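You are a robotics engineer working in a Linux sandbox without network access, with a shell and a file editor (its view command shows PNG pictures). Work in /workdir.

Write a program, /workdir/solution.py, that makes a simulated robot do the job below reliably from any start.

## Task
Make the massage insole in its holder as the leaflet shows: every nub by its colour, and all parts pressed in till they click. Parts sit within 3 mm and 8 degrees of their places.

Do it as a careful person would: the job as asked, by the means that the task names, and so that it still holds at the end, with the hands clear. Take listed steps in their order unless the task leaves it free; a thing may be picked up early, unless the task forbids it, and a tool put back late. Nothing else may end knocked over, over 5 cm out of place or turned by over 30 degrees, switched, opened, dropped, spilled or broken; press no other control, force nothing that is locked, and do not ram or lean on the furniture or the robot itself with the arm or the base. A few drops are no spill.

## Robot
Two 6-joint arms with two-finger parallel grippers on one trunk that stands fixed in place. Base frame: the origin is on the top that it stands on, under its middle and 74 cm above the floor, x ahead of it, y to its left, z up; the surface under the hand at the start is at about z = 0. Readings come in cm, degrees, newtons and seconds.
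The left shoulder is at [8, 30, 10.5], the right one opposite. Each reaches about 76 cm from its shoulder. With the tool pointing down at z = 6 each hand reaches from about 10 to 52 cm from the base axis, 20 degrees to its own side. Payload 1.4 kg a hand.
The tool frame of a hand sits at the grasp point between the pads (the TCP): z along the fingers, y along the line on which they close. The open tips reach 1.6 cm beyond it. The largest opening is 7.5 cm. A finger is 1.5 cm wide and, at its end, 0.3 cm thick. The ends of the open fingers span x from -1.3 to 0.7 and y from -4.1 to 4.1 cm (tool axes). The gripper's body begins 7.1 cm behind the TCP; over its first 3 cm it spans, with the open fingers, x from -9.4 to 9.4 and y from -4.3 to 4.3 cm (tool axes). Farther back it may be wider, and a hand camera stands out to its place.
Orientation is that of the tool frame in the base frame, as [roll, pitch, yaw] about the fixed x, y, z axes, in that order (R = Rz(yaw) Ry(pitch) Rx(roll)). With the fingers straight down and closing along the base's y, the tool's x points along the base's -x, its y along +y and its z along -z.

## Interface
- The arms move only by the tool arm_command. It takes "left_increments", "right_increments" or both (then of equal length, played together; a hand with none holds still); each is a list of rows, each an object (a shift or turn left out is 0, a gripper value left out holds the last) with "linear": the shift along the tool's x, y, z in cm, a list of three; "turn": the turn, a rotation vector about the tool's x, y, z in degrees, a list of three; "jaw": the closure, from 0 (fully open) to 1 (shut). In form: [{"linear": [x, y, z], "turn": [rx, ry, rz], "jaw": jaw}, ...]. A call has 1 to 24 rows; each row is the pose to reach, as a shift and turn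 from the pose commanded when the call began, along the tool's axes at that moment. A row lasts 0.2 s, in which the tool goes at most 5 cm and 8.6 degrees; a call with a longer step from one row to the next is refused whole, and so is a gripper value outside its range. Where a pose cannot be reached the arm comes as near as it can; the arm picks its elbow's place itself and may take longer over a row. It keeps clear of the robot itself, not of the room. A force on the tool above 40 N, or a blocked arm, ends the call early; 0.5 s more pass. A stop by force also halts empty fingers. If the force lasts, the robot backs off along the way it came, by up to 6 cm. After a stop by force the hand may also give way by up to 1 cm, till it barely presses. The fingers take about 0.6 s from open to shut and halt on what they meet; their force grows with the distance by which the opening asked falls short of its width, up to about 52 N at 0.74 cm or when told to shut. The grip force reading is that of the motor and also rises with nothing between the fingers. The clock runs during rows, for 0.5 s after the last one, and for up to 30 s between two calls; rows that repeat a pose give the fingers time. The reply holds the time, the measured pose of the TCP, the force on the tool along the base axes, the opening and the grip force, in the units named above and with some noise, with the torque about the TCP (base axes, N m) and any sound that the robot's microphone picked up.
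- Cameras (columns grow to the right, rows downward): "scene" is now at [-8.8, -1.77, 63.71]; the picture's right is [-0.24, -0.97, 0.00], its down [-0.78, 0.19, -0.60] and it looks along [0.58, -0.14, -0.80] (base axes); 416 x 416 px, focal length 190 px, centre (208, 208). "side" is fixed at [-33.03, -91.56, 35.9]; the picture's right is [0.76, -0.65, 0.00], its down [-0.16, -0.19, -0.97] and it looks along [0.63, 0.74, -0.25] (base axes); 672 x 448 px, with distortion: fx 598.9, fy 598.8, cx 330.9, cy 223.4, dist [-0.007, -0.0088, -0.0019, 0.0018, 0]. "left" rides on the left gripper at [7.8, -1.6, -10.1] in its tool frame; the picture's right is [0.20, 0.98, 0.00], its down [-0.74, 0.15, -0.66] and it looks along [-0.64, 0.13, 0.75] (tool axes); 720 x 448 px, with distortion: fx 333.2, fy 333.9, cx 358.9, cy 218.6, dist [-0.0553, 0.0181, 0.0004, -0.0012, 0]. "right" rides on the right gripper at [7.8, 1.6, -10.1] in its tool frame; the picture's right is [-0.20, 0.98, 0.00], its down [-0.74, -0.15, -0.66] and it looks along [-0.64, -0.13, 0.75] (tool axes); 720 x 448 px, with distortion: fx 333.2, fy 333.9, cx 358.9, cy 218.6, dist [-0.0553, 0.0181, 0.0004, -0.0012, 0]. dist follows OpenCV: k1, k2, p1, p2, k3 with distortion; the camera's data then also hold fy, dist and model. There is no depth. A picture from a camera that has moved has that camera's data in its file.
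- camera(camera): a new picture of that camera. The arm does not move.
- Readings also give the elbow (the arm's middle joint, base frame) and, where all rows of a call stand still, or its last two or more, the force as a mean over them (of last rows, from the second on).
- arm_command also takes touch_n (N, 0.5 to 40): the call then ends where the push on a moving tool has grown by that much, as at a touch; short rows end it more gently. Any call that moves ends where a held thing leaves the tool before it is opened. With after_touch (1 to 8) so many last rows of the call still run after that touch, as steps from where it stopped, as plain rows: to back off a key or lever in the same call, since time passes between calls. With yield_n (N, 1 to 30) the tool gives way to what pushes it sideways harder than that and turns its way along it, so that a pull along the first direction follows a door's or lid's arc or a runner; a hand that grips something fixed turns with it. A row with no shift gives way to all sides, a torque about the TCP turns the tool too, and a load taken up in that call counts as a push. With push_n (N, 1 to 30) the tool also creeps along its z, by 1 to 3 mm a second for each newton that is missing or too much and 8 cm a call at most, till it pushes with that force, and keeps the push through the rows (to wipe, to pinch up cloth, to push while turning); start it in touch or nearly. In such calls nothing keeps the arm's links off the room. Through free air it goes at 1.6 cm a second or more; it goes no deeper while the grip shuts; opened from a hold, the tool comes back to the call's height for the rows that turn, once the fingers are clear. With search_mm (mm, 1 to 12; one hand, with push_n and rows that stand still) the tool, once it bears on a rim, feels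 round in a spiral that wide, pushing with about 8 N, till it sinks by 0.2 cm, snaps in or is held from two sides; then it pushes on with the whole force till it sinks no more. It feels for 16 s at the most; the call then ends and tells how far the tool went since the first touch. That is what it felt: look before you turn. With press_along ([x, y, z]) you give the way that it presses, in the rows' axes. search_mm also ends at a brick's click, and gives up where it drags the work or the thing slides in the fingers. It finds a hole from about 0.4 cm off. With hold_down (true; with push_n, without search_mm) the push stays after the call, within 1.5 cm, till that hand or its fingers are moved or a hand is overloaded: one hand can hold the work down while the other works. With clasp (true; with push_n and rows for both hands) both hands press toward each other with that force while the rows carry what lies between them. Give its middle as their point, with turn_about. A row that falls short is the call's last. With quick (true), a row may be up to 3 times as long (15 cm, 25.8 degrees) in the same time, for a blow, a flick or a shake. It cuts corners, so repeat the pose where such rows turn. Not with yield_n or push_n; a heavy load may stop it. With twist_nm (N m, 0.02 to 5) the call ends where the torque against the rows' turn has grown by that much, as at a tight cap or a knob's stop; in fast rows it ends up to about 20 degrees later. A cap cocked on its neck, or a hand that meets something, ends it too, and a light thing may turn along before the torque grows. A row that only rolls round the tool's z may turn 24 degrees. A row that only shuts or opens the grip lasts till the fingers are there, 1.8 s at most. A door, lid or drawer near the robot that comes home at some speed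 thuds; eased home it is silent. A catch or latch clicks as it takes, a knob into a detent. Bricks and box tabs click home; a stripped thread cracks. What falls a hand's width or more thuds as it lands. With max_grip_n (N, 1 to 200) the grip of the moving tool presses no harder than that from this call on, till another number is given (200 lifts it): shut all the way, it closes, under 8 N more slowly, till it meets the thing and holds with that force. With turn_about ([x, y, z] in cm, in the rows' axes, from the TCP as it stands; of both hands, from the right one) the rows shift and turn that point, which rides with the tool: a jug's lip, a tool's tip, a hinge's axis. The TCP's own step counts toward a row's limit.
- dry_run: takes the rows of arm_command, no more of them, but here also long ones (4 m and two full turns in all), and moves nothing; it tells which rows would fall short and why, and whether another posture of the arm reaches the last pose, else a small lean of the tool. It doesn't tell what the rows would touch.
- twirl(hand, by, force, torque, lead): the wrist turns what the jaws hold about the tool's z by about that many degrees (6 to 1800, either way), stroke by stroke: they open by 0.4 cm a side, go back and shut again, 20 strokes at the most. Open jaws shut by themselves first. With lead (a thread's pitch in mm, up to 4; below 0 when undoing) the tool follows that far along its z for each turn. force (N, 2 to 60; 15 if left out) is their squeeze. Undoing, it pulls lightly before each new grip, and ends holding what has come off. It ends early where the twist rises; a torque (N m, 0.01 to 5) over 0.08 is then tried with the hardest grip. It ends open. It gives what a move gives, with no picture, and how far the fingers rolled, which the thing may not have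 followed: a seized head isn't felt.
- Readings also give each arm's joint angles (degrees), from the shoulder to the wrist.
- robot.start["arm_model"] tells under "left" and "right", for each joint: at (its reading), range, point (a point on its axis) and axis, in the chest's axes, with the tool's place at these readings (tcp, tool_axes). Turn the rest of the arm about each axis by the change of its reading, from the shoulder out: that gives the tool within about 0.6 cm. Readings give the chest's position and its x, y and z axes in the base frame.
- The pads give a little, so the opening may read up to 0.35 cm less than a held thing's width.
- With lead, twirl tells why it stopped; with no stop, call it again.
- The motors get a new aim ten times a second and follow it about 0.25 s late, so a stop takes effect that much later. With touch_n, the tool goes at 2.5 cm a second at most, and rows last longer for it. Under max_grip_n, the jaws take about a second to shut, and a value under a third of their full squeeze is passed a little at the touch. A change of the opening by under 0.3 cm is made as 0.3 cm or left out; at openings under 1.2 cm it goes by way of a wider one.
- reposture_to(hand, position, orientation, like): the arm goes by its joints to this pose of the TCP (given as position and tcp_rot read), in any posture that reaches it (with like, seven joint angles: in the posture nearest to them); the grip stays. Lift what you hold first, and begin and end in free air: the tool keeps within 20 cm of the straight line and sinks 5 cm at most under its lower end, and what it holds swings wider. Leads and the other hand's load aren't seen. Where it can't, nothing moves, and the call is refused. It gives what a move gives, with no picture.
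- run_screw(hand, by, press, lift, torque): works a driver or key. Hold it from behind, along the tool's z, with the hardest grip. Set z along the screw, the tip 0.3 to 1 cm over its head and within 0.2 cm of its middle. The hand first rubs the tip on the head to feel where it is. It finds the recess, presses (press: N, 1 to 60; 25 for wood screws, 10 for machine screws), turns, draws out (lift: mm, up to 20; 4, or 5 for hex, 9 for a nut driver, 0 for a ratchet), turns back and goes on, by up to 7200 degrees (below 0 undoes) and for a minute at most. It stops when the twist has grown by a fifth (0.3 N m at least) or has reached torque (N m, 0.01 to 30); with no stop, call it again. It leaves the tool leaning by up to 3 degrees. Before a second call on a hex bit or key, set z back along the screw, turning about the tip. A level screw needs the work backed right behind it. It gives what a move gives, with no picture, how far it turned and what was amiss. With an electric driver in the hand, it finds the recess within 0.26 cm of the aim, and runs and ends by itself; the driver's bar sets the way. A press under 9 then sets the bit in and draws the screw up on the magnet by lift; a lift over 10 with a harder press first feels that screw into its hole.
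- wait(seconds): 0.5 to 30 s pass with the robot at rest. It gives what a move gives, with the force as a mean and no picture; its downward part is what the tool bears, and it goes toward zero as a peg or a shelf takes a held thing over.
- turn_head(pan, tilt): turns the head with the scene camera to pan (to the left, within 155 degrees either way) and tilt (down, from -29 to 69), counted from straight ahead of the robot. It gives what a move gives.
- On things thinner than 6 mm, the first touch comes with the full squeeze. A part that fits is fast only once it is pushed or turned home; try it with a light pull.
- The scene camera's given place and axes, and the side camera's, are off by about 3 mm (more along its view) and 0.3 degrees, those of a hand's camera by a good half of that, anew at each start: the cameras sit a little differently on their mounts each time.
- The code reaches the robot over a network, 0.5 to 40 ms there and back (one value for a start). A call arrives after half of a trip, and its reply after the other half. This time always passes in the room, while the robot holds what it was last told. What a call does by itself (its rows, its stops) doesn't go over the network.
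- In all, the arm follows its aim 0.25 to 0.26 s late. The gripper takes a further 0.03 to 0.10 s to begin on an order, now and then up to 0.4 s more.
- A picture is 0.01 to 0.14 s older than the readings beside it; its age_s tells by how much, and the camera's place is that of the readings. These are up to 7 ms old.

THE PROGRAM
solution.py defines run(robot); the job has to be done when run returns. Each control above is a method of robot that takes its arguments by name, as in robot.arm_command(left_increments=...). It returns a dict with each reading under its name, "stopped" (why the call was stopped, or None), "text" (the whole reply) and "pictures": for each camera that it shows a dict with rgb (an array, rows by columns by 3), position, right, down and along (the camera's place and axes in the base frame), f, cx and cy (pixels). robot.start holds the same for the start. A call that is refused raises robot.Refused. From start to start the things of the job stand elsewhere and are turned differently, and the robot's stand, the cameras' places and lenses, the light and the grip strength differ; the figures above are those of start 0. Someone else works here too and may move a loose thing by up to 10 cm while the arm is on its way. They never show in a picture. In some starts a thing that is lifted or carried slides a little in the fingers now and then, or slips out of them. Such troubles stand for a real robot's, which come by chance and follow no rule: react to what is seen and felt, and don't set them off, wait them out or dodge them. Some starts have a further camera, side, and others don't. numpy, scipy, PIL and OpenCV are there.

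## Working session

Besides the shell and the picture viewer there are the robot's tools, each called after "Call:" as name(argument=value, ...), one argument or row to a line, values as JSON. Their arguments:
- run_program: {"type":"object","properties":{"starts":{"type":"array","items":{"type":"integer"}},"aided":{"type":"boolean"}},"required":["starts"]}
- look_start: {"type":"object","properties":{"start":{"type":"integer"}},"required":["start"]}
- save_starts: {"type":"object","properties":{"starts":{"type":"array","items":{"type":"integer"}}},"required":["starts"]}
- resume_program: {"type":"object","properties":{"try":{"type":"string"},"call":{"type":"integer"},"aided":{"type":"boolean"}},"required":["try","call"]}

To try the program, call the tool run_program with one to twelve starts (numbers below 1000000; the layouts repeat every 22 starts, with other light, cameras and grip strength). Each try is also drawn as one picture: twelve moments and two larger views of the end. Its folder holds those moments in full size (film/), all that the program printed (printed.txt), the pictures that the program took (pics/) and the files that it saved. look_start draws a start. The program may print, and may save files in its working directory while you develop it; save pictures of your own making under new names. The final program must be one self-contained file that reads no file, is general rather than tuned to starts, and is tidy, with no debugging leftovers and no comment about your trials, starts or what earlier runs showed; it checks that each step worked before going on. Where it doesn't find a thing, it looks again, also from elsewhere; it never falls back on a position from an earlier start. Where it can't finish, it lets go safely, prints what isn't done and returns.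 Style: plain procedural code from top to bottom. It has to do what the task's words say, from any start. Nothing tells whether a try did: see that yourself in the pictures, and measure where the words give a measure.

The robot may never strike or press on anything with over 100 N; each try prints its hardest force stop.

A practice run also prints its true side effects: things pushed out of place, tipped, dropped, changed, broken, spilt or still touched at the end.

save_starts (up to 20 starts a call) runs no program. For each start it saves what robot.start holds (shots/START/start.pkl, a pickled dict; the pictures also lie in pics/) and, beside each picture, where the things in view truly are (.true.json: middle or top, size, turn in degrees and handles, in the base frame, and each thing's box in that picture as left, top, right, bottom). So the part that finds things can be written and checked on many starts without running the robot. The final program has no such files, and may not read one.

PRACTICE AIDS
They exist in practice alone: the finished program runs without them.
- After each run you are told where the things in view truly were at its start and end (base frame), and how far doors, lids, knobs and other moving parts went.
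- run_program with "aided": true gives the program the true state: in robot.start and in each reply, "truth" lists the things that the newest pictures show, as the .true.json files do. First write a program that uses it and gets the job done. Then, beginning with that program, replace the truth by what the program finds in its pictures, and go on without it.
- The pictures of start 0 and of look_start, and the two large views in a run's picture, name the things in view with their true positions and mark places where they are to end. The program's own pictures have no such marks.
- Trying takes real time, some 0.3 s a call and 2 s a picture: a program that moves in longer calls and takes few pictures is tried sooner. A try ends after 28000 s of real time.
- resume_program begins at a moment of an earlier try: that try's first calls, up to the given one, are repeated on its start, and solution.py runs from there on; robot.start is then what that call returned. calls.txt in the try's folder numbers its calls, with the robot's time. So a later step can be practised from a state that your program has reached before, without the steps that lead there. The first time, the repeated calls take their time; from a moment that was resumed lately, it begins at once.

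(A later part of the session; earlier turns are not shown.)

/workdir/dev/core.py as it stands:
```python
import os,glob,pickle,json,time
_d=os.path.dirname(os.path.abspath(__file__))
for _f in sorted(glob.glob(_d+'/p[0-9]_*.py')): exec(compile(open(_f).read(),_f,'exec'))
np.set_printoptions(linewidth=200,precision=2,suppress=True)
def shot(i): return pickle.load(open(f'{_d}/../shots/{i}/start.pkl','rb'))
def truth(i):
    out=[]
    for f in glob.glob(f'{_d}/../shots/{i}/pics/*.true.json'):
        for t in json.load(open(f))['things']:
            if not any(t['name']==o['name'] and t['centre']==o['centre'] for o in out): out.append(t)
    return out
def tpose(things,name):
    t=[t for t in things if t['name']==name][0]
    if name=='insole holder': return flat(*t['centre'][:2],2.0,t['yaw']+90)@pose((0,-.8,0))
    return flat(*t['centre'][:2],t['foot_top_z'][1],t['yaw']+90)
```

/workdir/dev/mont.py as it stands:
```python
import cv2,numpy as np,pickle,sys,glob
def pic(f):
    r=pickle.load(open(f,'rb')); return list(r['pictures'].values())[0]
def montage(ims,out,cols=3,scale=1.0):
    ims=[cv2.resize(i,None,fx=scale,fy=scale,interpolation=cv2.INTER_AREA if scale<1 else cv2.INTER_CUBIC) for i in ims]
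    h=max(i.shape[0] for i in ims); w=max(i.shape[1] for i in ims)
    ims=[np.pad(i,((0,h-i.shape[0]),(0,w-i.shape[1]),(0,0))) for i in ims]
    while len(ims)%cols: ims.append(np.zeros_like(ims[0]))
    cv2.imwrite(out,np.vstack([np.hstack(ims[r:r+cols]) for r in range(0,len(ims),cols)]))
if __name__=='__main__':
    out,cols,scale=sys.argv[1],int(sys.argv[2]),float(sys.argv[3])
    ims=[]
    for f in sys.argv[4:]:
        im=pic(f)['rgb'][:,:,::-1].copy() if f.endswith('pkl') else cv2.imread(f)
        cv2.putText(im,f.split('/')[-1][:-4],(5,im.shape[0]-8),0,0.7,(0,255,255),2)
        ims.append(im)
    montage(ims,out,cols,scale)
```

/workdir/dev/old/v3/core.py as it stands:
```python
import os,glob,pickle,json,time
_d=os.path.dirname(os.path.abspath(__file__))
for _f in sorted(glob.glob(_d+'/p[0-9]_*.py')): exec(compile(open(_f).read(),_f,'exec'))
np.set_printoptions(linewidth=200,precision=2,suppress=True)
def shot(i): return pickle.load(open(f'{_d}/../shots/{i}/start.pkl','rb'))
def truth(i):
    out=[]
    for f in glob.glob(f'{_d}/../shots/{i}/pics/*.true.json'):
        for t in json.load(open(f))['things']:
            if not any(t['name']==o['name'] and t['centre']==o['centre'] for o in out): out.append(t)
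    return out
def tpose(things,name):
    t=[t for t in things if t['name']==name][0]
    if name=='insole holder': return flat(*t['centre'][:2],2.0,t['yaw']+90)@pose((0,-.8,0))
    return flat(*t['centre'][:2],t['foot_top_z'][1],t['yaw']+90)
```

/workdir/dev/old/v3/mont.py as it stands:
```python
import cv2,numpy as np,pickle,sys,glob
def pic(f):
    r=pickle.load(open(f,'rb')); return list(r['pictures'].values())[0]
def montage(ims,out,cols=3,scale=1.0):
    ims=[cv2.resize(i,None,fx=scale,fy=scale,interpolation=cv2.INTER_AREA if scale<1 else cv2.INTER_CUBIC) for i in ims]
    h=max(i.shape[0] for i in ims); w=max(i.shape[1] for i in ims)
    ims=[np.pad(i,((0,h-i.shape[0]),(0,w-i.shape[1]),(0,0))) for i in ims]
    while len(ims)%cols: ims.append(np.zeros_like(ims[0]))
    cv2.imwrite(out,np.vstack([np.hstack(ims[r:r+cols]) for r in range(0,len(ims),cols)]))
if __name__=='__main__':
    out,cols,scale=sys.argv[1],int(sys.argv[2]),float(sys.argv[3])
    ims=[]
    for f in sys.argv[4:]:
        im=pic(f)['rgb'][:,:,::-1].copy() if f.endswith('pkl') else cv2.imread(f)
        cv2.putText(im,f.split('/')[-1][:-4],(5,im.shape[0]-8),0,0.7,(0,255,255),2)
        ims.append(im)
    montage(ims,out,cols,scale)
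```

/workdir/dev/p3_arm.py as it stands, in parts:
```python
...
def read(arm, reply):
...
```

```bash
cd /workdir/dev; f=../runs/029_start0/log.txt; n=$(grep -n "stopped" $f | head -1 | cut -d: -f1); sed -n "$((n-8)),$((n+8))p" $f | grep -v "^  learn" | cut -c1-330; echo ......; n=$(grep -n "INSTALL black" $f | tail -1 | cut -d: -f1); sed -n "$((n)),\$p" $f | grep -v "^  learn" | cut -c1-260 | head -50
```

```text
  fit 45 orange n 60 share 1.00 at [35.38 20.83  1.33] yaw -3.3 slant 0.6 moved [-0.03 -0.18 -0.22  0.51  0.23  0.81] sd [0.01 0.03 0.02 0.38 0.39 0.65]
  send t=273.1 left 5 None  at [35.38 21.22  3.25] slack [ 0.21  0.51  0.52 -0.44  0.37  0.46] F [0.1, 0.7, 1.1] gap 6.8 0.1  
LOOK 46 left
  fit 46 orange n 59 share 0.98 at [35.27 20.62  1.33] yaw -3.1 slant 0.7 moved [-0.11 -0.21 -0.    0.05  0.05  0.16] sd [0.01 0.04 0.02 0.36 0.36 0.74]
  send t=274.5 left 4 1.0 {'max_grip_n': 35} at [35.41 21.24  3.18] slack [ 0.1   0.16 -0.02  0.19  0.08  0.01] F [2.5, -0.1, 0.9] gap 4.33 30.6  
held [ 0.26 -0.1   1.93] wanted [ 0.51 -0.    1.91]
  send t=275.9 left 4 None  at [35.33 21.31  6.45] slack [ 0.19 -0.87 -0.66  0.36  0.09  0.11] F [1.2, -1.0, -1.7] gap 4.33 30.9  
  send t=276.6 left 1 None  at [35.26 21.27  7.84] slack [ 0.1  -0.78 -0.62  0.38  0.06  0.04] F [1.4, -0.1, -2.1] gap 4.33 30.5  
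  send t=279.7 left 17 None  at [38.46  5.72  8.07] slack [0. 0. 0. 0. 0. 0.] F [0.5, -0.8, 0.2] gap 0.0 39.9 stopped in row 7 (left hand): the held thing left the tool; the commanded pose is now the measured one stopped in row 7 (left hand): the held thing left the tool; the commanded pose is now the measured one
  send t=280.5 left 1 None  at [38.52  5.85 10.82] slack [ 0.23 -0.67 -0.69  0.47  0.09  0.06] F [2.5, -1.5, 0.3] gap 0.0 40.3  
  send t=283.9 left 11 None  at [ 28.64 -18.35  11.  ] slack [ 0.39  1.18 -1.55  0.82  0.58  0.24] F [-0.4, 0.4, 0.2] gap 0.0 39.9  
  send t=284.9 left 2 None  at [ 28.58 -18.36   6.2 ] slack [ 0.23 -1.38  0.63 -0.71  0.32 -0.34] F [1.9, -3.8, 0.5] gap 0.0 40.1  
  send t=285.8 left 1 0.94  at [ 28.59 -18.35   6.3 ] slack [ 0.25 -0.91 -0.07 -0.19  0.37 -0.12] F [3.8, -5.4, 1.6] gap 0.41 0.0  
NOTE staged hover
NOTE lost at [ 28.59 -18.35   6.3 ]
  send t=286.8 left 2 None  at [ 28.59 -18.47  11.71] slack [-0.08  1.95 -1.62  1.42 -0.08  0.06] F [-3.8, 7.8, -3.3] gap 0.41 0.1  
  send t=290.8 left 13 0.0  at [ 20.6  -15.4   14.12] slack [ 0.21  0.56 -0.42  0.26  0.49  0.26] F [-1.2, 9.4, -4.5] gap 7.5 0.1  
......
INSTALL black nub
plan black nub upright right score 14.0 tilt 0 joints [-17.32  14.15 109.3   56.55  90.    -4.52] [ 20.25  15.55 105.11  59.34  90.     2.31]
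  send t=464.2 left 5 None  at [ 28.08 -19.16  17.42] slack [ 0.18  2.71 -3.82  2.34 -0.05  0.02] F [-0.6, 1.3, 0.2] gap 0.0 40.3  
  send t=473.3 left 36 None  at [25.14 52.98 18.75] slack [-0.48 -0.65  0.28  0.43 -0.34  0.22] F [2.4, 2.3, 3.6] gap 0.0 39.9  
  send t=475.7 right 9 None  at [ 32.56 -38.77  17.1 ] slack [ 0.38  1.01 -1.05  0.44  0.21 -0.29] F [-2.2, 0.2, -1.1] gap 0.0 0.0  
  send t=477.2 right 5 0.65  at [ 32.43 -38.86   5.76] slack [ 0.29  0.98 -0.07 -0.49  0.36  0.37] F [-3.4, -0.4, 0.2] gap 2.6 0.0  
LOOK 74 right
  fit 74 any n 206 share 0.92 at [ 25.54 -39.45   1.74] yaw 1.3 slant 1.2 moved [-1.1  -0.13  0.03 -1.3  -0.21 -2.69] sd [0.   0.01 0.01 0.05 0.07 0.03]
  send t=479.1 right 5 None  at [ 31.39 -39.09   3.43] slack [-0.35 -0.14 -0.11 -0.41  0.42  0.7 ] F [3.3, -0.4, 0.2] gap 2.6 0.1  
  send t=479.9 right 1 None  at [ 31.34 -39.04   5.  ] slack [-0.34 -0.33 -1.03  0.01  0.26  0.52] F [-2.0, 0.3, -3.8] gap 2.6 0.1  
  send t=480.8 right 2 None  at [ 31.7  -39.19   3.67] slack [-0.31  1.11 -0.04 -0.34  0.44  0.54] F [-0.3, 1.2, 1.2] gap 2.6 0.1  
LOOK 75 right
  fit 75 any n 229 share 0.94 at [ 25.55 -39.44   1.76] yaw 1.1 slant 0.8 moved [-0.06 -0.09  0.01  0.03  0.05 -0.36] sd [0.   0.   0.01 0.04 0.05 0.02]
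  send t=482.4 right 4 1.0 {'max_grip_n': 35} at [ 31.65 -39.07   3.63] slack [-0.23  0.33 -0.19 -0.11  0.02  0.23] F [1.4, -0.7, 0.6] gap 1.1 31.4  
held [ 0.01 -0.18  1.88] wanted [0.1  0.   1.82]
  send t=483.7 right 4 None  at [ 31.36 -39.01   6.96] slack [-0.11 -0.57 -1.02  0.29  0.09  0.14] F [0.5, 0.5, -1.3] gap 1.1 31.9  
  send t=484.5 right 1 None  at [ 31.06 -38.92   7.93] slack [-0.12 -0.26 -1.11  0.28  0.07  0.24] F [-0.9, -0.1, -1.7] gap 1.12 32.2  
NOTE lost at [ 33.78 -28.44   7.2 ]
  send t=487.2 right 2 None  at [ 33.66 -28.52  10.88] slack [ 0.14 -0.65 -0.74  0.3   0.01  0.04] F [-1.3, 0.5, -2.8] gap 0.0 20.2  
  send t=490.1 right 8 0.0  at [ 31.46 -29.96  16.27] slack [ 0.3  -0.52 -0.81  0.43  0.36 -0.37] F [0.1, -0.5, -1.2] gap 7.5 0.1  
LOOK 76 right
  send t=493.9 right 16 0.0  at [ 31.99 -26.55  16.2 ] slack [-0.13 -0.66  0.46 -0.26 -0.09  0.69] F [3.1, 1.0, 1.5] gap 7.5 0.0  
LOOK 77 right
  send t=496.4 right 9 0.0  at [ 30.96 -28.11  16.29] slack [ 0.23 -0.82  0.72 -0.07  0.24 -0.78] F [1.7, -0.1, 0.9] gap 7.5 0.1  
LOOK 78 right
  fit 78 bright n 150 share 1.00 at [ 30.89 -19.4    2.79] yaw 4.1 slant 0.2 moved [-0.05 -0.17 -0.07 -0.66 -0.14 -0.14] sd [0.02 0.01 0.04 0.29 0.2  0.08]
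  fit 78 any n 238 share 0.88 at [ 25.8  -39.15   1.81] yaw 1.5 slant 0.1 moved [ 0.2   0.23  0.04  0.45 -0.05  0.42] sd [0.01 0.01 0.02 0.07 0.1  0.04]
scan black nub [ 0.17  0.4   0.15 -0.79 -0.76 -0.82 -0.07 -0.08 -0.06 -0.74 -0.85 -0.85  0.16  0.44  0.12  0.04  0.17  0.12] [ 34.3  -30.37   1.47] slant 90 heading 72
  send t=505.4 right 8 None  at [ 35.79 -29.42  11.05] slack [ 0.32  0.65 -0.66 -0.24  0.52 -0.48] F [-5.0, -1.8, -2.0] gap 7.5 0.1  
  send t=506.2 right 1 0.0  at [ 35.73 -29.42   8.82] slack [ 0.19  0.9   0.01  0.18  0.33 -0.4 ] F [0.0, -1.1, 1.8] gap 7.5 0.1  
LOOK 79 right
  send t=507.0 right 1 None  at [ 35.59 -29.49  10.73] slack [ 0.25 -0.96 -0.8   0.29  0.29 -0.3 ] F [-2.6, -1.0, -3.8] gap 7.5 0.0  
  send t=510.8 right 16 None  at [ 35.42 -31.62  10.68] slack [-0.39 -0.84  0.33 -0.26 -0.68  0.6 ] F [3.9, 0.0, 1.1] gap 7.5 0.0  
  send t=511.5 right 1 0.0  at [ 35.45 -31.66   8.83] slack [-0.36 -0.49  0.62 -0.46 -0.73  0.6 ] F [3.4, 0.2, 0.3] gap 7.5 0.1  
LOOK 80 right
  send t=514.0 right 9 0.0  at [ 36.04 -30.59   8.95] slack [ 0.33  0.34 -0.28  0.23  0.43 -0.48] F [1.2, -0.2, 1.0] gap 7.5 0.1  
LOOK 81 right
  fit 81 bright n 169 share 1.00 at [ 30.71 -19.45   2.76] yaw 4.3 slant 0.3 moved [-0.2  -0.06 -0.04  0.    0.18  0.23] sd [0.01 0.01 0.03 0.14 0.1  0.07]
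  fit 81 any n 162 share 0.89 at [ 25.67 -39.2    1.83] yaw 1.8 slant 0.1 moved [-0.17 -0.06  0.01  0.09  0.06  0.24] sd [0.   0.01 0.01 0.07 0.08 0.04]
scan black nub [-1.   -0.9  -0.05 -0.04 -0.03 -0.04 -0.11 -0.09 -0.07 -0.09 -0.07 -0.08 -0.05  0.08 -0.06 -0.07 -0.01 -0.1 ] [ 34.18 -30.43   1.13] slant 95 heading 73
NOTE stopped the black nub is lost
  send t=521.1 right 4 None  at [ 36.   -30.53  16.9 ] slack [ 0.09 -0.72 -0.59  0.21  0.3  -0.45] F [1.1, -0.8, -1.5] gap 7.5 0.0  
  send t=523.9 right 11 None  at [ 25.3  -52.96  18.84] slack [-0.44 -0.63  0.46 -0.43 -0.54  0.28] F [3.1, -4.1, 3.6] gap 7.5 0.0  
```

```bash
cd /workdir/dev; python3 show.py 029_start0 3 0.9 - 76n 77n 78n 79n 80n 81n
```

```text
(no output)
```

View /workdir/tmp/a.png

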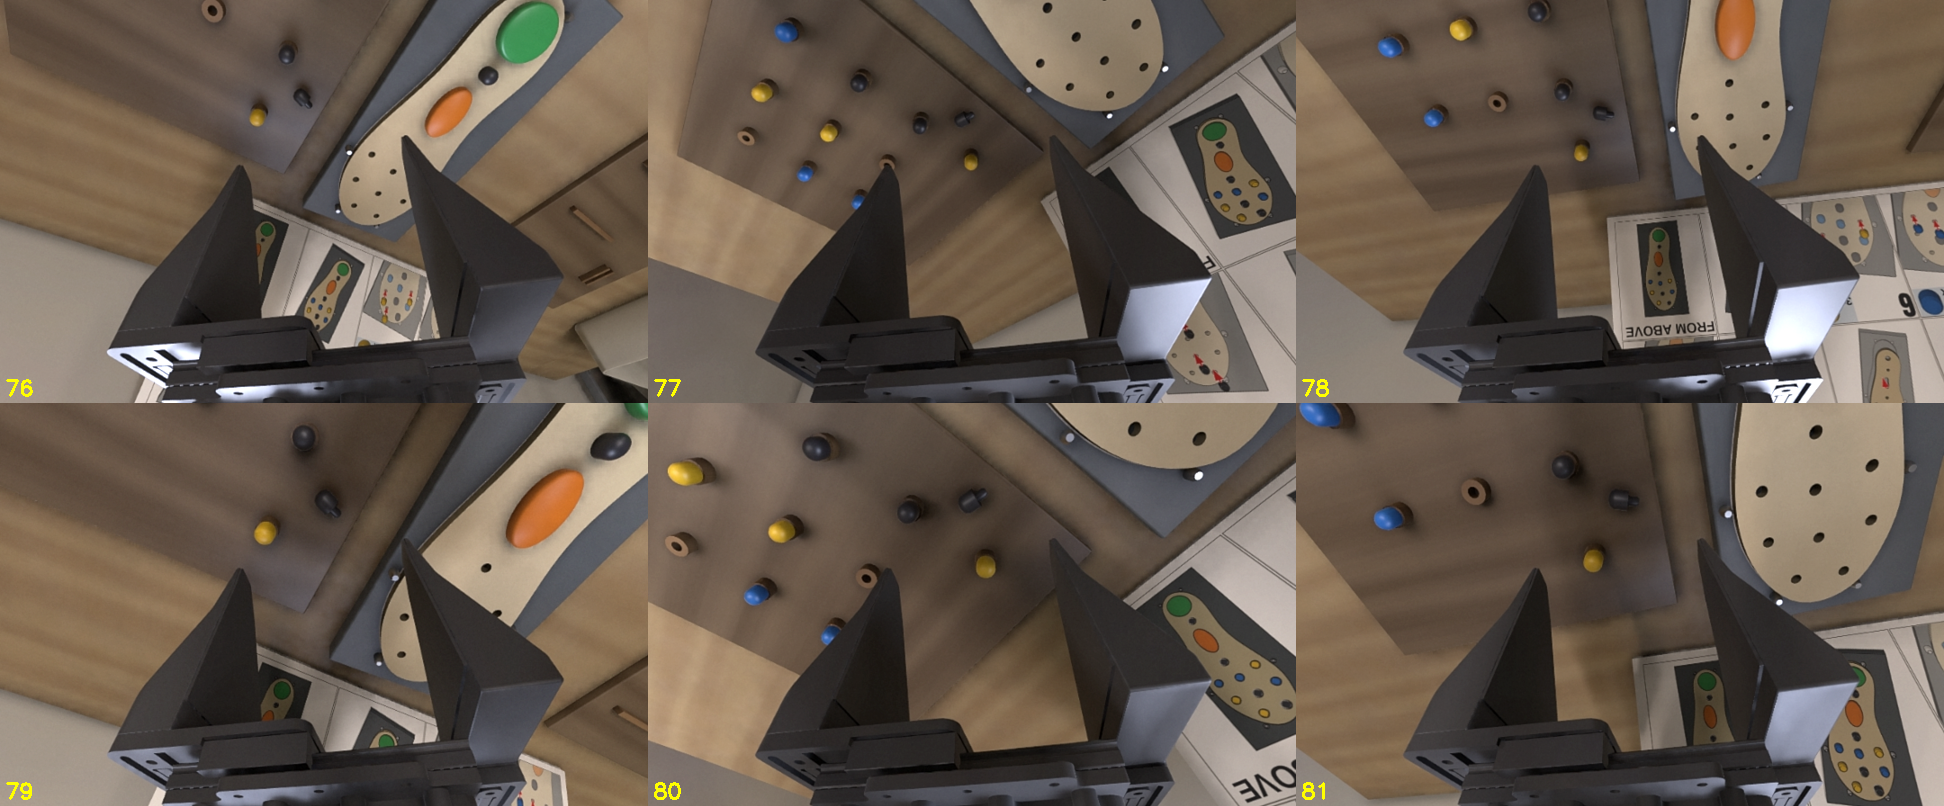

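```bash
cd /workdir/dev; f=../runs/029_start5/log.txt; n=$(grep -n "^scan" $f | tail -1 | cut -d: -f1); sed -n "$((n)),\$p" $f | grep -v "^  learn" | cut -c1-200 | head -42; echo; f=../runs/029_start11/log.txt; n=$(grep -n "staged hover" $f | tail -1 | cut -d: -f1); sed -n "$((n)),\$p" $f | grep "^scan\|^plan\|fit.*orange\|NOTE" | cut -c1-230 | head -16
```

```text
scan black nub [ 0.12  0.1   0.55  0.12  0.55  0.11 -0.03 -0.03 -0.06 -0.12 -0.08 -0.09 -0.09 -0.11 -0.07 -0.12 -0.08 -0.07] [31.03  3.04  0.73] slant 91 heading 121
plan black nub shifting right score 13.5 tilt 0 joints [ 58.39  39.01  76.55  64.44  90.   -62.89] [56.6  39.42 71.55 69.03 90.   50.8 ]
  send t=101.6 right 14 0.65  at [31.    3.05  3.83] slack [ 0.3  -0.88  0.38 -0.26  0.36 -0.2 ] F [3.0, 5.1, 0.2] gap 2.7 0.0  
LOOK 19 right
  fit 19 black n 68 share 1.00 at [30.6   3.72  0.59] yaw 88.1 slant 90.8 moved [-0.15  0.21 -0.14  0.04  0.05 -0.52] sd [0.01 0.03 0.06 0.47 0.49 0.47]
  send t=103.1 right 4 None  at [30.9   3.4   2.71] slack [ 0.25  1.33  1.57 -1.67 -0.62  0.41] F [1.1, 1.0, 7.1] gap 2.7 0.0  
  send t=103.8 right 1 None  at [30.87  3.01  3.32] slack [ 0.26  0.72 -0.81  0.1  -0.65  0.17] F [-2.8, -6.0, -1.8] gap 2.7 0.0  
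  send t=104.6 right 1 None  at [30.8   3.28  4.2 ] slack [ 0.3   0.15 -0.28 -0.12 -0.37  0.01] F [-3.0, -5.0, -2.2] gap 2.7 0.2  
plan black nub shifting right score 3.7 tilt 0 joints [51.39 45.47 65.8  68.73 90.   20.63] [55.2  31.6  84.19 64.21 90.   94.4 ]
  send t=109.1 right 18 0.56  at [30.9   3.54  3.81] slack [-0.31 -0.98  0.75 -0.4   0.13  0.46] F [1.2, 1.2, -0.4] gap 3.29 0.0  
LOOK 20 right
  fit 20 black n 67 share 0.89 at [30.83  3.36  0.56] yaw 86.1 slant 90.8 moved [ 0.23 -0.36 -0.03 -0.05 -0.03  0.17] sd [0.04 0.01 0.06 0.48 0.49 0.57]
  send t=110.5 right 4 None  at [30.93  3.53  3.45] slack [-0.24  1.22  1.7  -1.83  0.67 -0.39] F [1.6, 3.7, 8.3] gap 3.29 0.5  
  send t=111.3 right 1 None  at [30.97  3.18  3.59] slack [ 0.08  1.1  -0.63  0.21  0.92 -0.14] F [-1.2, -0.4, -0.6] gap 3.29 0.1  
  send t=112.0 right 1 None  at [30.83  3.25  4.03] slack [ 0.03  0.67 -0.74  0.38  0.52  0.38] F [0.4, -1.4, -0.3] gap 3.29 0.1  
plan black nub shifting right score 2.8 tilt 0 joints [ 58.18  38.95  77.05  64.    90.   -62.74] [56.6  39.42 71.55 69.03 90.   50.8 ]
  send t=116.5 right 18 0.65  at [31.14  2.86  3.63] slack [ 0.29 -0.98  0.4  -0.25 -0.08 -0.25] F [3.3, 3.7, 0.8] gap 2.7 0.1  
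LOOK 21 right
  fit 21 black n 68 share 1.00 at [30.57  3.76  0.57] yaw 87.8 slant 90.8 moved [-0.25  0.4   0.    0.01  0.04 -0.42] sd [0.01 0.04 0.06 0.47 0.49 0.47]
  send t=118.0 right 4 None  at [30.96  3.26  2.48] slack [ 0.46  1.19  1.3  -1.51 -0.68  0.28] F [1.2, -0.3, 6.6] gap 2.7 0.0  
  send t=118.7 right 1 None  at [30.83  3.23  3.34] slack [ 0.38  0.68 -0.58  0.11 -0.49 -0.06] F [-1.8, -4.6, -0.9] gap 2.7 0.0  
  send t=119.6 right 1 None  at [30.76  3.36  3.91] slack [ 0.27 -0.33 -0.54  0.37 -0.36  0.4 ] F [-1.8, -4.5, -0.7] gap 2.7 0.1  
plan black nub shifting right score -5.7 tilt 0 joints [51.42 45.49 65.83 68.69 90.   20.92] [ 55.56  29.04  88.13  62.83  90.   109.75]
  send t=124.1 right 18 0.56  at [30.8   3.56  3.67] slack [-0.26 -0.79  0.17  0.02  0.35  0.47] F [3.8, 5.5, 1.1] gap 3.29 0.0  
LOOK 22 right
  fit 22 black n 72 share 0.96 at [30.86  3.38  0.57] yaw 88.2 slant 90.8 moved [ 0.29 -0.38  0.    0.02  0.01 -0.01] sd [0.04 0.01 0.06 0.48 0.49 0.55]
  send t=125.5 right 4 None  at [30.8   3.51  3.43] slack [-0.52  1.78  1.53 -1.94  0.95 -0.43] F [-0.4, -0.3, 6.2] gap 3.32 0.4  
  send t=126.3 right 1 None  at [30.9   3.24  3.53] slack [-0.33  0.68 -0.13 -0.29  0.89 -0.25] F [-6.0, -6.1, -1.2] gap 3.32 0.3  
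  send t=127.0 right 1 None  at [31.11  3.33  4.16] slack [-0.31  0.07  0.06  0.06  0.43 -0.06] F [-2.5, -3.2, -1.3] gap 3.29 0.0  
plan black nub shifting right score -7.9 tilt 0 joints [ 58.14  39.1   76.79  64.12  90.   -62.35] [56.6  39.42 71.55 69.03 90.   50.8 ]
  send t=131.5 right 18 0.65  at [31.15  2.85  3.67] slack [ 0.34 -0.92  0.4  -0.34  0.14 -0.27] F [1.0, 1.0, 0.4] gap 2.7 0.1  
LOOK 23 right
  fit 23 black n 68 share 1.00 at [30.58  3.72  0.59] yaw 86.8 slant 90.8 moved [-0.28  0.34  0.02 -0.06 -0.02  0.  ] sd [0.01 0.04 0.06 0.47 0.49 0.48]
  send t=133.0 right 4 None  at [30.79  3.22  2.49] slack [ 0.28  1.31  1.07 -1.51 -0.63  0.22] F [-0.7, -1.9, 4.1] gap 2.7 0.1  
  send t=133.7 right 1 None  at [30.77  3.27  3.42] slack [ 0.21  0.8  -0.66  0.22 -0.6  -0.11] F [-1.1, -2.0, -1.3] gap 2.7 0.1  
  send t=134.7 right 1 None  at [30.82  3.31  3.98] slack [-0.2   0.36 -0.48  0.39 -0.57  0.12] F [-2.9, -6.4, -2.0] gap 2.7 0.1  
plan black nub shifting right score -13.8 tilt 0 joints [51.39 45.41 65.91 68.68 90.   20.9 ] [ 56.36  26.79  91.53  61.69  90.   125.56]
NOTE stopped no arm reaches both the black nub and its place
  send t=136.7 right 6 None  at [30.9   3.32 16.16] slack [ 0.39 -1.22 -0.09 -0.06  0.5   0.46] F [-0.5, -3.0, -2.6] gap 2.7 0.1  
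  send t=144.3 right 32 None  at [ 25.28 -53.09  18.83] slack [-0.27 -0.57  0.35 -0.14  0.25  0.47] F [1.2, 0.0, 0.6] gap 2.7 0.0  

NOTE staged hover
NOTE lost at [28.78  8.83  6.76]
scan arch support [ 0.32  0.33  0.29  0.16  0.16  0.32  0.33  0.29  0.16  0.15  0.27  0.22  0.16 -0.09 -0.07 -0.01  0.02  0.07 -0.02 -0.05 -0.13 -0.12 -0.13 -0.11 -0.1  -0.13 -0.1  -0.1  -0.12 -0.1 ] [29.26  9.11  3.95] slant 34 h
scan arch support [ 0.32  0.33  0.29  0.1  -0.05  0.15 -0.01  0.12 -0.12 -0.13 -0.1  -0.1  -0.1  -0.1  -0.1  -0.09 -0.07 -0.07 -0.13 -0.12 -0.02 -0.07 -0.07 -0.09 -0.1  -0.07 -0.06 -0.11 -0.13 -0.12] [29.14  9.12  4.06] slant 31 h
plan arch support upright left score -0.8 tilt 31 joints [ 21.73  15.   112.21  49.38  59.02  25.98] [ 36.79  19.25 100.21  60.54  90.    37.62]
  fit 39 orange n 45 share 0.75 at [29.21  8.72  3.5 ] yaw -0.4 slant 31.3 moved [ 0.15 -0.12 -0.08 -0.14  0.21 -1.04] sd [0.02 0.02 0.05 0.48 0.47 0.39]
plan arch support upright left score 1.4 tilt 31 joints [ 31.35   8.44 113.47  49.72  59.69 -54.08] [ 47.26  18.75 100.89  60.36  90.   -41.91]
  fit 40 orange n 16 share 0.27 at [29.23  8.58  3.59] yaw -0.5 slant 31.3 moved [ 0.02 -0.14  0.09  0.05 -0.   -0.12] sd [0.01 0.08 0.06 0.5  0.46 0.83]
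NOTE lost at [29.21  8.72  3.5 ]
scan arch support [ 0.32  0.32  0.28  0.15  0.16  0.32  0.32  0.29  0.16  0.16  0.24  0.02  0.22 -0.09 -0.06  0.32  0.26  0.26 -0.02 -0.05 -0.12 -0.09 -0.12 -0.11 -0.1  -0.12 -0.09 -0.08 -0.1  -0.09] [29.4   9.04  4.  ] slant 35 h
scan arch support [ 0.32  0.33  0.29  0.13 -0.05  0.32  0.31  0.21 -0.12 -0.13 -0.11 -0.1  -0.1  -0.1  -0.1   0.02 -0.07 -0.05 -0.12 -0.12 -0.06 -0.1  -0.06 -0.09 -0.11 -0.07 -0.06 -0.13 -0.13 -0.13] [29.3   9.    4.03] slant 30 h
plan arch support upright left score 0.8 tilt 30 joints [ 31.77   8.56 113.04  49.93  60.71 -52.38] [ 47.3   18.93 100.64  60.43  90.   -41.78]
  fit 47 orange n 19 share 0.32 at [29.35  8.64  3.58] yaw 0.7 slant 30.3 moved [ 0.13 -0.09  0.03  0.04 -0.02 -0.34] sd [0.01 0.08 0.07 0.5  0.46 0.84]
NOTE lost at [29.22  8.74  3.55]
scan arch support [ 0.32  0.32  0.29  0.16  0.17  0.32  0.32  0.29  0.15  0.16  0.32  0.31  0.28 -0.03 -0.03 -0.02  0.01  0.01 -0.06 -0.07 -0.1  -0.11 -0.11 -0.08 -0.1  -0.14 -0.1  -0.1  -0.11 -0.11] [29.44  9.    3.98] slant 35 h
scan arch support [ 0.32  0.29  0.33 -0.04 -0.1   0.32  0.32  0.28 -0.12 -0.1  -0.1  -0.1  -0.1  -0.1  -0.08 -0.03 -0.08 -0.04 -0.12 -0.12 -0.01 -0.07 -0.07 -0.09 -0.11 -0.06 -0.06 -0.11 -0.13 -0.12] [29.33  8.99  4.06] slant 32 h
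```

```bash
cd /workdir/dev; f=../runs/029_start20/log.txt; n=$(grep -n "INSTALL arch" $f | tail -1 | cut -d: -f1); sed -n "$((n)),\$p" $f | grep "^scan\|^plan\|NOTE\|^miss\|stopped\|^held\|^pressed\|^on top" | sed 's/^scan arch support \[[^]]*\]/scan/' | cut -c1-170 | head -70
```

```text
plan arch support upright left score 10.7 tilt 30 joints [  8.9   11.47 112.51  50.92  60.4  -79.75] [ 62.55  49.03  54.48  50.26  74.89 -27.88]
plan arch support upright left score 10.7 tilt 30 joints [  9.41  12.34 111.4   52.8   60.18 -83.07] [ 62.55  49.03  54.48  50.26  74.89 -27.88]
held [ 0.34 -0.    2.  ] wanted [0.55 0.   1.9 ]
NOTE staged transit
NOTE lost at [38.27 13.83  7.99]
scan [37.73 15.23  1.24] slant 21 heading -79
scan [37.55 15.09  1.63] slant 6 heading -129
plan arch support upright left score 10.7 tilt 30 joints [ 18.62   9.8  117.04  35.62  65.27 -52.93] [ 62.55  49.03  54.48  50.26  74.89 -27.88]
NOTE lost at [37.51 15.04  1.09]
scan [37.43 15.19  1.75] slant 26 heading -84
scan [37.59 15.08  1.49] slant 5 heading -141
plan arch support upright left score 10.7 tilt 30 joints [ 18.61   9.93 117.24  35.18  65.34 -52.69] [ 62.55  49.03  54.48  50.26  74.89 -27.88]
  send t=351.8 left 4 1.0 {'max_grip_n': 35} at [37.55 15.9   2.66] slack [0. 0. 0. 0. 0. 0.] F [3.0, 0.3, 2.0] gap 0.0 14.7 stopped in row 3 (left hand): the held thing 
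NOTE bad grip 0.0
plan arch support upright left score 10.7 tilt 31 joints [ 18.14  10.04 118.11  34.03  64.62 -52.57] [ 62.55  49.03  54.48  50.26  74.89 -27.88]
NOTE lost at [37.53 15.11  0.61]
scan [38.5  13.3   1.39] slant 35 heading 30
scan [38.6  13.29  1.68] slant 3 heading 113
plan arch support upright left score 5.5 tilt 36 joints [ 19.43   7.9  121.73  23.86  64.7  -40.59] [ 71.76  60.57  33.24  70.84 122.97  63.23]
  send t=402.9 left 4 1.0 {'max_grip_n': 35} at [38.15 13.99  2.72] slack [0. 0. 0. 0. 0. 0.] F [-2.2, 0.1, 1.4] gap 1.66 24.9 stopped in row 4 (left hand): the held thin
held [0.64 0.06 1.96] wanted [0.63 0.   1.87]
NOTE lost in hand
miss arch support 0 [ 0.22 -0.09 -1.14  1.84  0.29 -0.01] in tool [ 0.5  -0.03  1.05] held [0.64 0.   1.96]
NOTE lost in hand
miss arch support 1 [ 0.05  0.09 -0.07  0.93  0.92  0.38] in tool [0.01 0.1  0.08] held [0.64 0.   1.96]
NOTE lost in hand
miss arch support 2 [ 0.07 -0.14 -0.06  0.28  0.86  0.18] in tool [-0.02 -0.13  0.09] held [0.64 0.   1.96]
NOTE lost in hand
miss arch support 3 [ 0.37 -0.1  -0.08  0.58  0.06  0.6 ] in tool [-0.26 -0.06  0.29] held [0.64 0.   1.96]
NOTE lost at [ 28.66 -19.71   6.47]
scan [ 30.13 -21.31   3.72] slant 2 heading -105
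scan [ 30.03 -21.19   3.18] slant 37 heading -101
plan arch support upright left score 1.6 tilt 61 joints [ 54.82  37.18  92.42  -0.66  49.74 -29.09] [ 63.42  59.11  34.3   65.6   78.08 -28.3 ]
NOTE lost at [ 29.97 -21.52   2.74]
scan [ 30.18 -21.45   3.96] slant 7 heading -98
scan [ 30.03 -21.39   3.95] slant 5 heading -97
plan arch support upright left score 9.2 tilt 36 joints [ 60.09  53.95  45.6   53.6   65.07 -39.78] [ 61.34  43.73  65.93  38.74  71.8  -26.91]
held [0.7  0.   2.07] wanted [ 0.63 -0.    1.87]
NOTE lost in hand
miss arch support 0 [ 0.18 -0.62  0.08 -0.04  0.22 -0.05] in tool [-0.54  0.22  0.3 ] held [0.7  0.   2.07]
NOTE lost in hand
miss arch support 1 [ 0.23 -0.3   0.57  0.18 -0.38 -0.12] in tool [-0.57  0.24 -0.29] held [0.7  0.   2.07]
pressed arch support False
on top 22 False
scan [ 28.74 -19.07   4.26] slant 13 heading 85
scan [ 28.84 -18.32   4.32] slant 6 heading 116
scan [ 29.3  -19.24   3.56] slant 0 heading -172
scan [ 26.34 -20.07   4.18] slant 5 heading -54
plan arch support upright right score 13.7 tilt 0 joints [ 21.06   1.17 119.8   59.02  90.    25.24] [ 20.95   2.17 120.76  57.07  90.    23.22]
held [ 0.   -0.06  1.62] wanted [0.1  0.   1.82]
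miss arch support 0 [-0.55 -0.24 -1.35 -1.27  5.16  0.1 ] in tool [ 0.65 -0.31  1.29] held [0.08 0.03 1.76]
miss arch support 1 [-0.07  0.04  0.09  0.35  1.36  0.11] in tool [ 0.07  0.03 -0.09] held [0.05 0.04 1.8 ]
miss arch support 2 [-0.04  0.11  0.11  0.65  0.9   0.13] in tool [ 0.04  0.11 -0.11] held [0.04 0.04 1.82]
miss arch support 3 [ 0.2  -0.18  0.16  0.02 -0.48 -0.02] in tool [-0.2  -0.17 -0.16] held [0.04 0.04 1.82]
miss arch support 4 [-0.12  0.12  0.09  0.99  0.27  0.2 ] in tool [ 0.13  0.11 -0.1 ] held [0.05 0.04 1.8 ]
miss arch support 5 [-0.02 -0.16  0.16  0.18 -0.39  0.17] in tool [ 0.01 -0.16 -0.16] held [0.03 0.03 1.83]
miss arch support 6 [ 0.12  0.13  0.1   0.84 -0.5   0.12] in tool [-0.11  0.13 -0.1 ] held [0.04 0.04 1.81]
miss arch support 0 [-0.65 -0.26 -1.45 -2.18  5.67  0.09] in tool [ 0.77 -0.35  1.37] held [0.07 0.04 1.76]
miss arch support 1 [-0.08 -0.13  0.11 -0.91  1.11 -0.05] in tool [ 0.08 -0.13 -0.11] held [0.04 0.04 1.8 ]
miss arch support 2 [-0.01  0.22  0.08  0.11  0.88  0.01] in tool [ 0.02  0.22 -0.08] held [0.05 0.03 1.79]
miss arch support 3 [-0.11 -0.2   0.15 -0.99  0.65  0.42] in tool [ 0.1  -0.2  -0.16] held [0.03 0.03 1.81]
miss arch support 4 [ 0.18  0.14  0.1  -0.3   0.01 -0.7 ] in tool [-0.17  0.15 -0.1 ] held [0.04 0.04 1.81]
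miss arch support 5 [-0.22 -0.13  0.14 -0.6   0.52  0.43] in tool [ 0.21 -0.14 -0.14] held [0.03 0.04 1.82]
miss arch support 6 [ 0.16 -0.01  0.1  -0.48 -0.63 -0.23] in tool [-0.16  0.   -0.1 ] held [0.04 0.03 1.81]
miss arch support 0 [-0.62 -0.2  -1.44 -2.28  5.67  0.18] in tool [ 0.74 -0.29  1.37] held [0.07 0.04 1.78]
miss arch support 1 [-0.03 -0.11  0.13 -0.95  1.25  0.19] in tool [ 0.02 -0.11 -0.13] held [0.03 0.04 1.82]
miss arch support 2 [-0.04  0.24  0.08 -0.09  1.52 -0.46] in tool [ 0.05  0.24 -0.08] held [0.04 0.04 1.8 ]
miss arch support 3 [-0.11 -0.16  0.13 -1.07  1.48  0.22] in tool [ 0.1  -0.16 -0.14] held [0.04 0.04 1.81]
miss arch support 4 [ 0.2   0.03  0.1  -0.65  0.55 -0.29] in tool [-0.2   0.04 -0.09] held [0.04 0.03 1.8 ]
miss arch support 5 [-0.16  0.09  0.08 -0.37  1.29 -0.08] in tool [ 0.17  0.08 -0.08] held [0.04 0.03 1.8 ]
```

```bash
cd /workdir/dev; python3 - <<'EOF'
import glob,re
tot=0
for run in sorted(glob.glob('/workdir/runs/0[12]*')):
    try: L=open(run+'/log.txt').read().split('\n')
    except: continue
    if int(run[14:17])<17: continue
    tot+=1; part='bed'; ev=[]
    for i,l in enumerate(L):
        if l.startswith('INSTALL'): part=l[8:]
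        if 'left the tool' in l and 'max_grip' not in l: ev.append((part,'tool',re.search(r'at \[[^]]*\]',l)[0]))
        if l.startswith('NOTE lost at') and 'staged' not in L[i-1] and L[i-1].startswith('  send') and float(re.search(r'gap (\S+)',L[i-1])[1])>0 and float(re.search(r'gap \S+ (\S+)',L[i-1])[1])>12: ev.append((part,l[10:]))
    if ev: print(run[14:],ev)
print(tot)
EOF
grep -n "^LOOK\|^scan" ../runs/029_start20/log.txt | awk '/scan/{print prev} {prev=$2}' | tr '\n' ' '
```

```text
017_start8 [('black nub', 'tool', 'at [42.72  8.45  6.15]')]
029_start0 [('arch support', 'tool', 'at [38.46  5.72  8.07]'), ('black nub', 'at [ 33.78 -28.44   7.2 ]')]
89
24 27 34 37 49 52 56 59 64 67 75 78 82 85 95 98 101 105 131 134 160 163 189 192 
```

```bash
cd /workdir/dev; grep -c "NOTE lost at" ../runs/02[35]*/log.txt ../runs/01[789]*/log.txt ../runs/020*/log.txt | grep -v ":0"; grep -B4 -A3 "NOTE lost at" ../runs/028_start3/log.txt | head -12 | cut -c1-200; python3 show.py 029_start20 3 1.6 160,0,560,260 50n 51n 52n 57n 58n 59n 107 108 109
```

```text
../runs/023_start39/log.txt:1
../runs/023_start41/log.txt:1
  fit 6 any n 44 share 0.96 at [30.53  4.98  2.23] yaw 0.3 slant 0.3 moved [-0.   -0.08  0.17  0.03  0.18 -0.4 ] sd [0.02 0.01 0.02 0.2  0.12 0.07]
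bed miss [ 0.02 -0.13 -1.48  0.02  0.3  -0.41]
  send t=32.7 left 8 None  at [26.04  5.21  5.5 ] slack [ 0.04 -0.71  0.1   0.6   0.27  0.39] F [1.6, -1.8, -1.3] gap 4.93 16.7  
poise short [ 1.15  0.31 -0.18  0.04] height 0.66
NOTE lost at [25.99  5.22  5.51]
  send t=36.5 left 2 None  at [25.93  5.38 11.  ] slack [ 0.13 -0.32 -0.79  0.3   0.06  0.22] F [2.3, -3.0, -0.1] gap 0.0 25.3  
  send t=39.6 left 9 0.0  at [23.14  7.67 16.65] slack [ 0.09 -0.89 -0.5   0.46 -0.51 -0.63] F [0.7, -0.2, -0.9] gap 7.5 0.1  
LOOK 7 left
--
held [0.15 0.16 1.73] wanted [0.1  0.   1.82]
  send t=154.3 left 4 None  at [24.66 39.29  6.89] slack [-0.08 -0.77 -0.79  0.66 -0.09 -0.04] F [-0.4, -0.5, -2.2] gap 3.72 34.6  
  send t=155.1 left 1 None  at [24.56 39.23  7.9 ] slack [-0.08 -0.37 -0.93  0.59 -0.04 -0.14] F [-2.8, -2.6, -3.1] gap 3.72 34.8  
```

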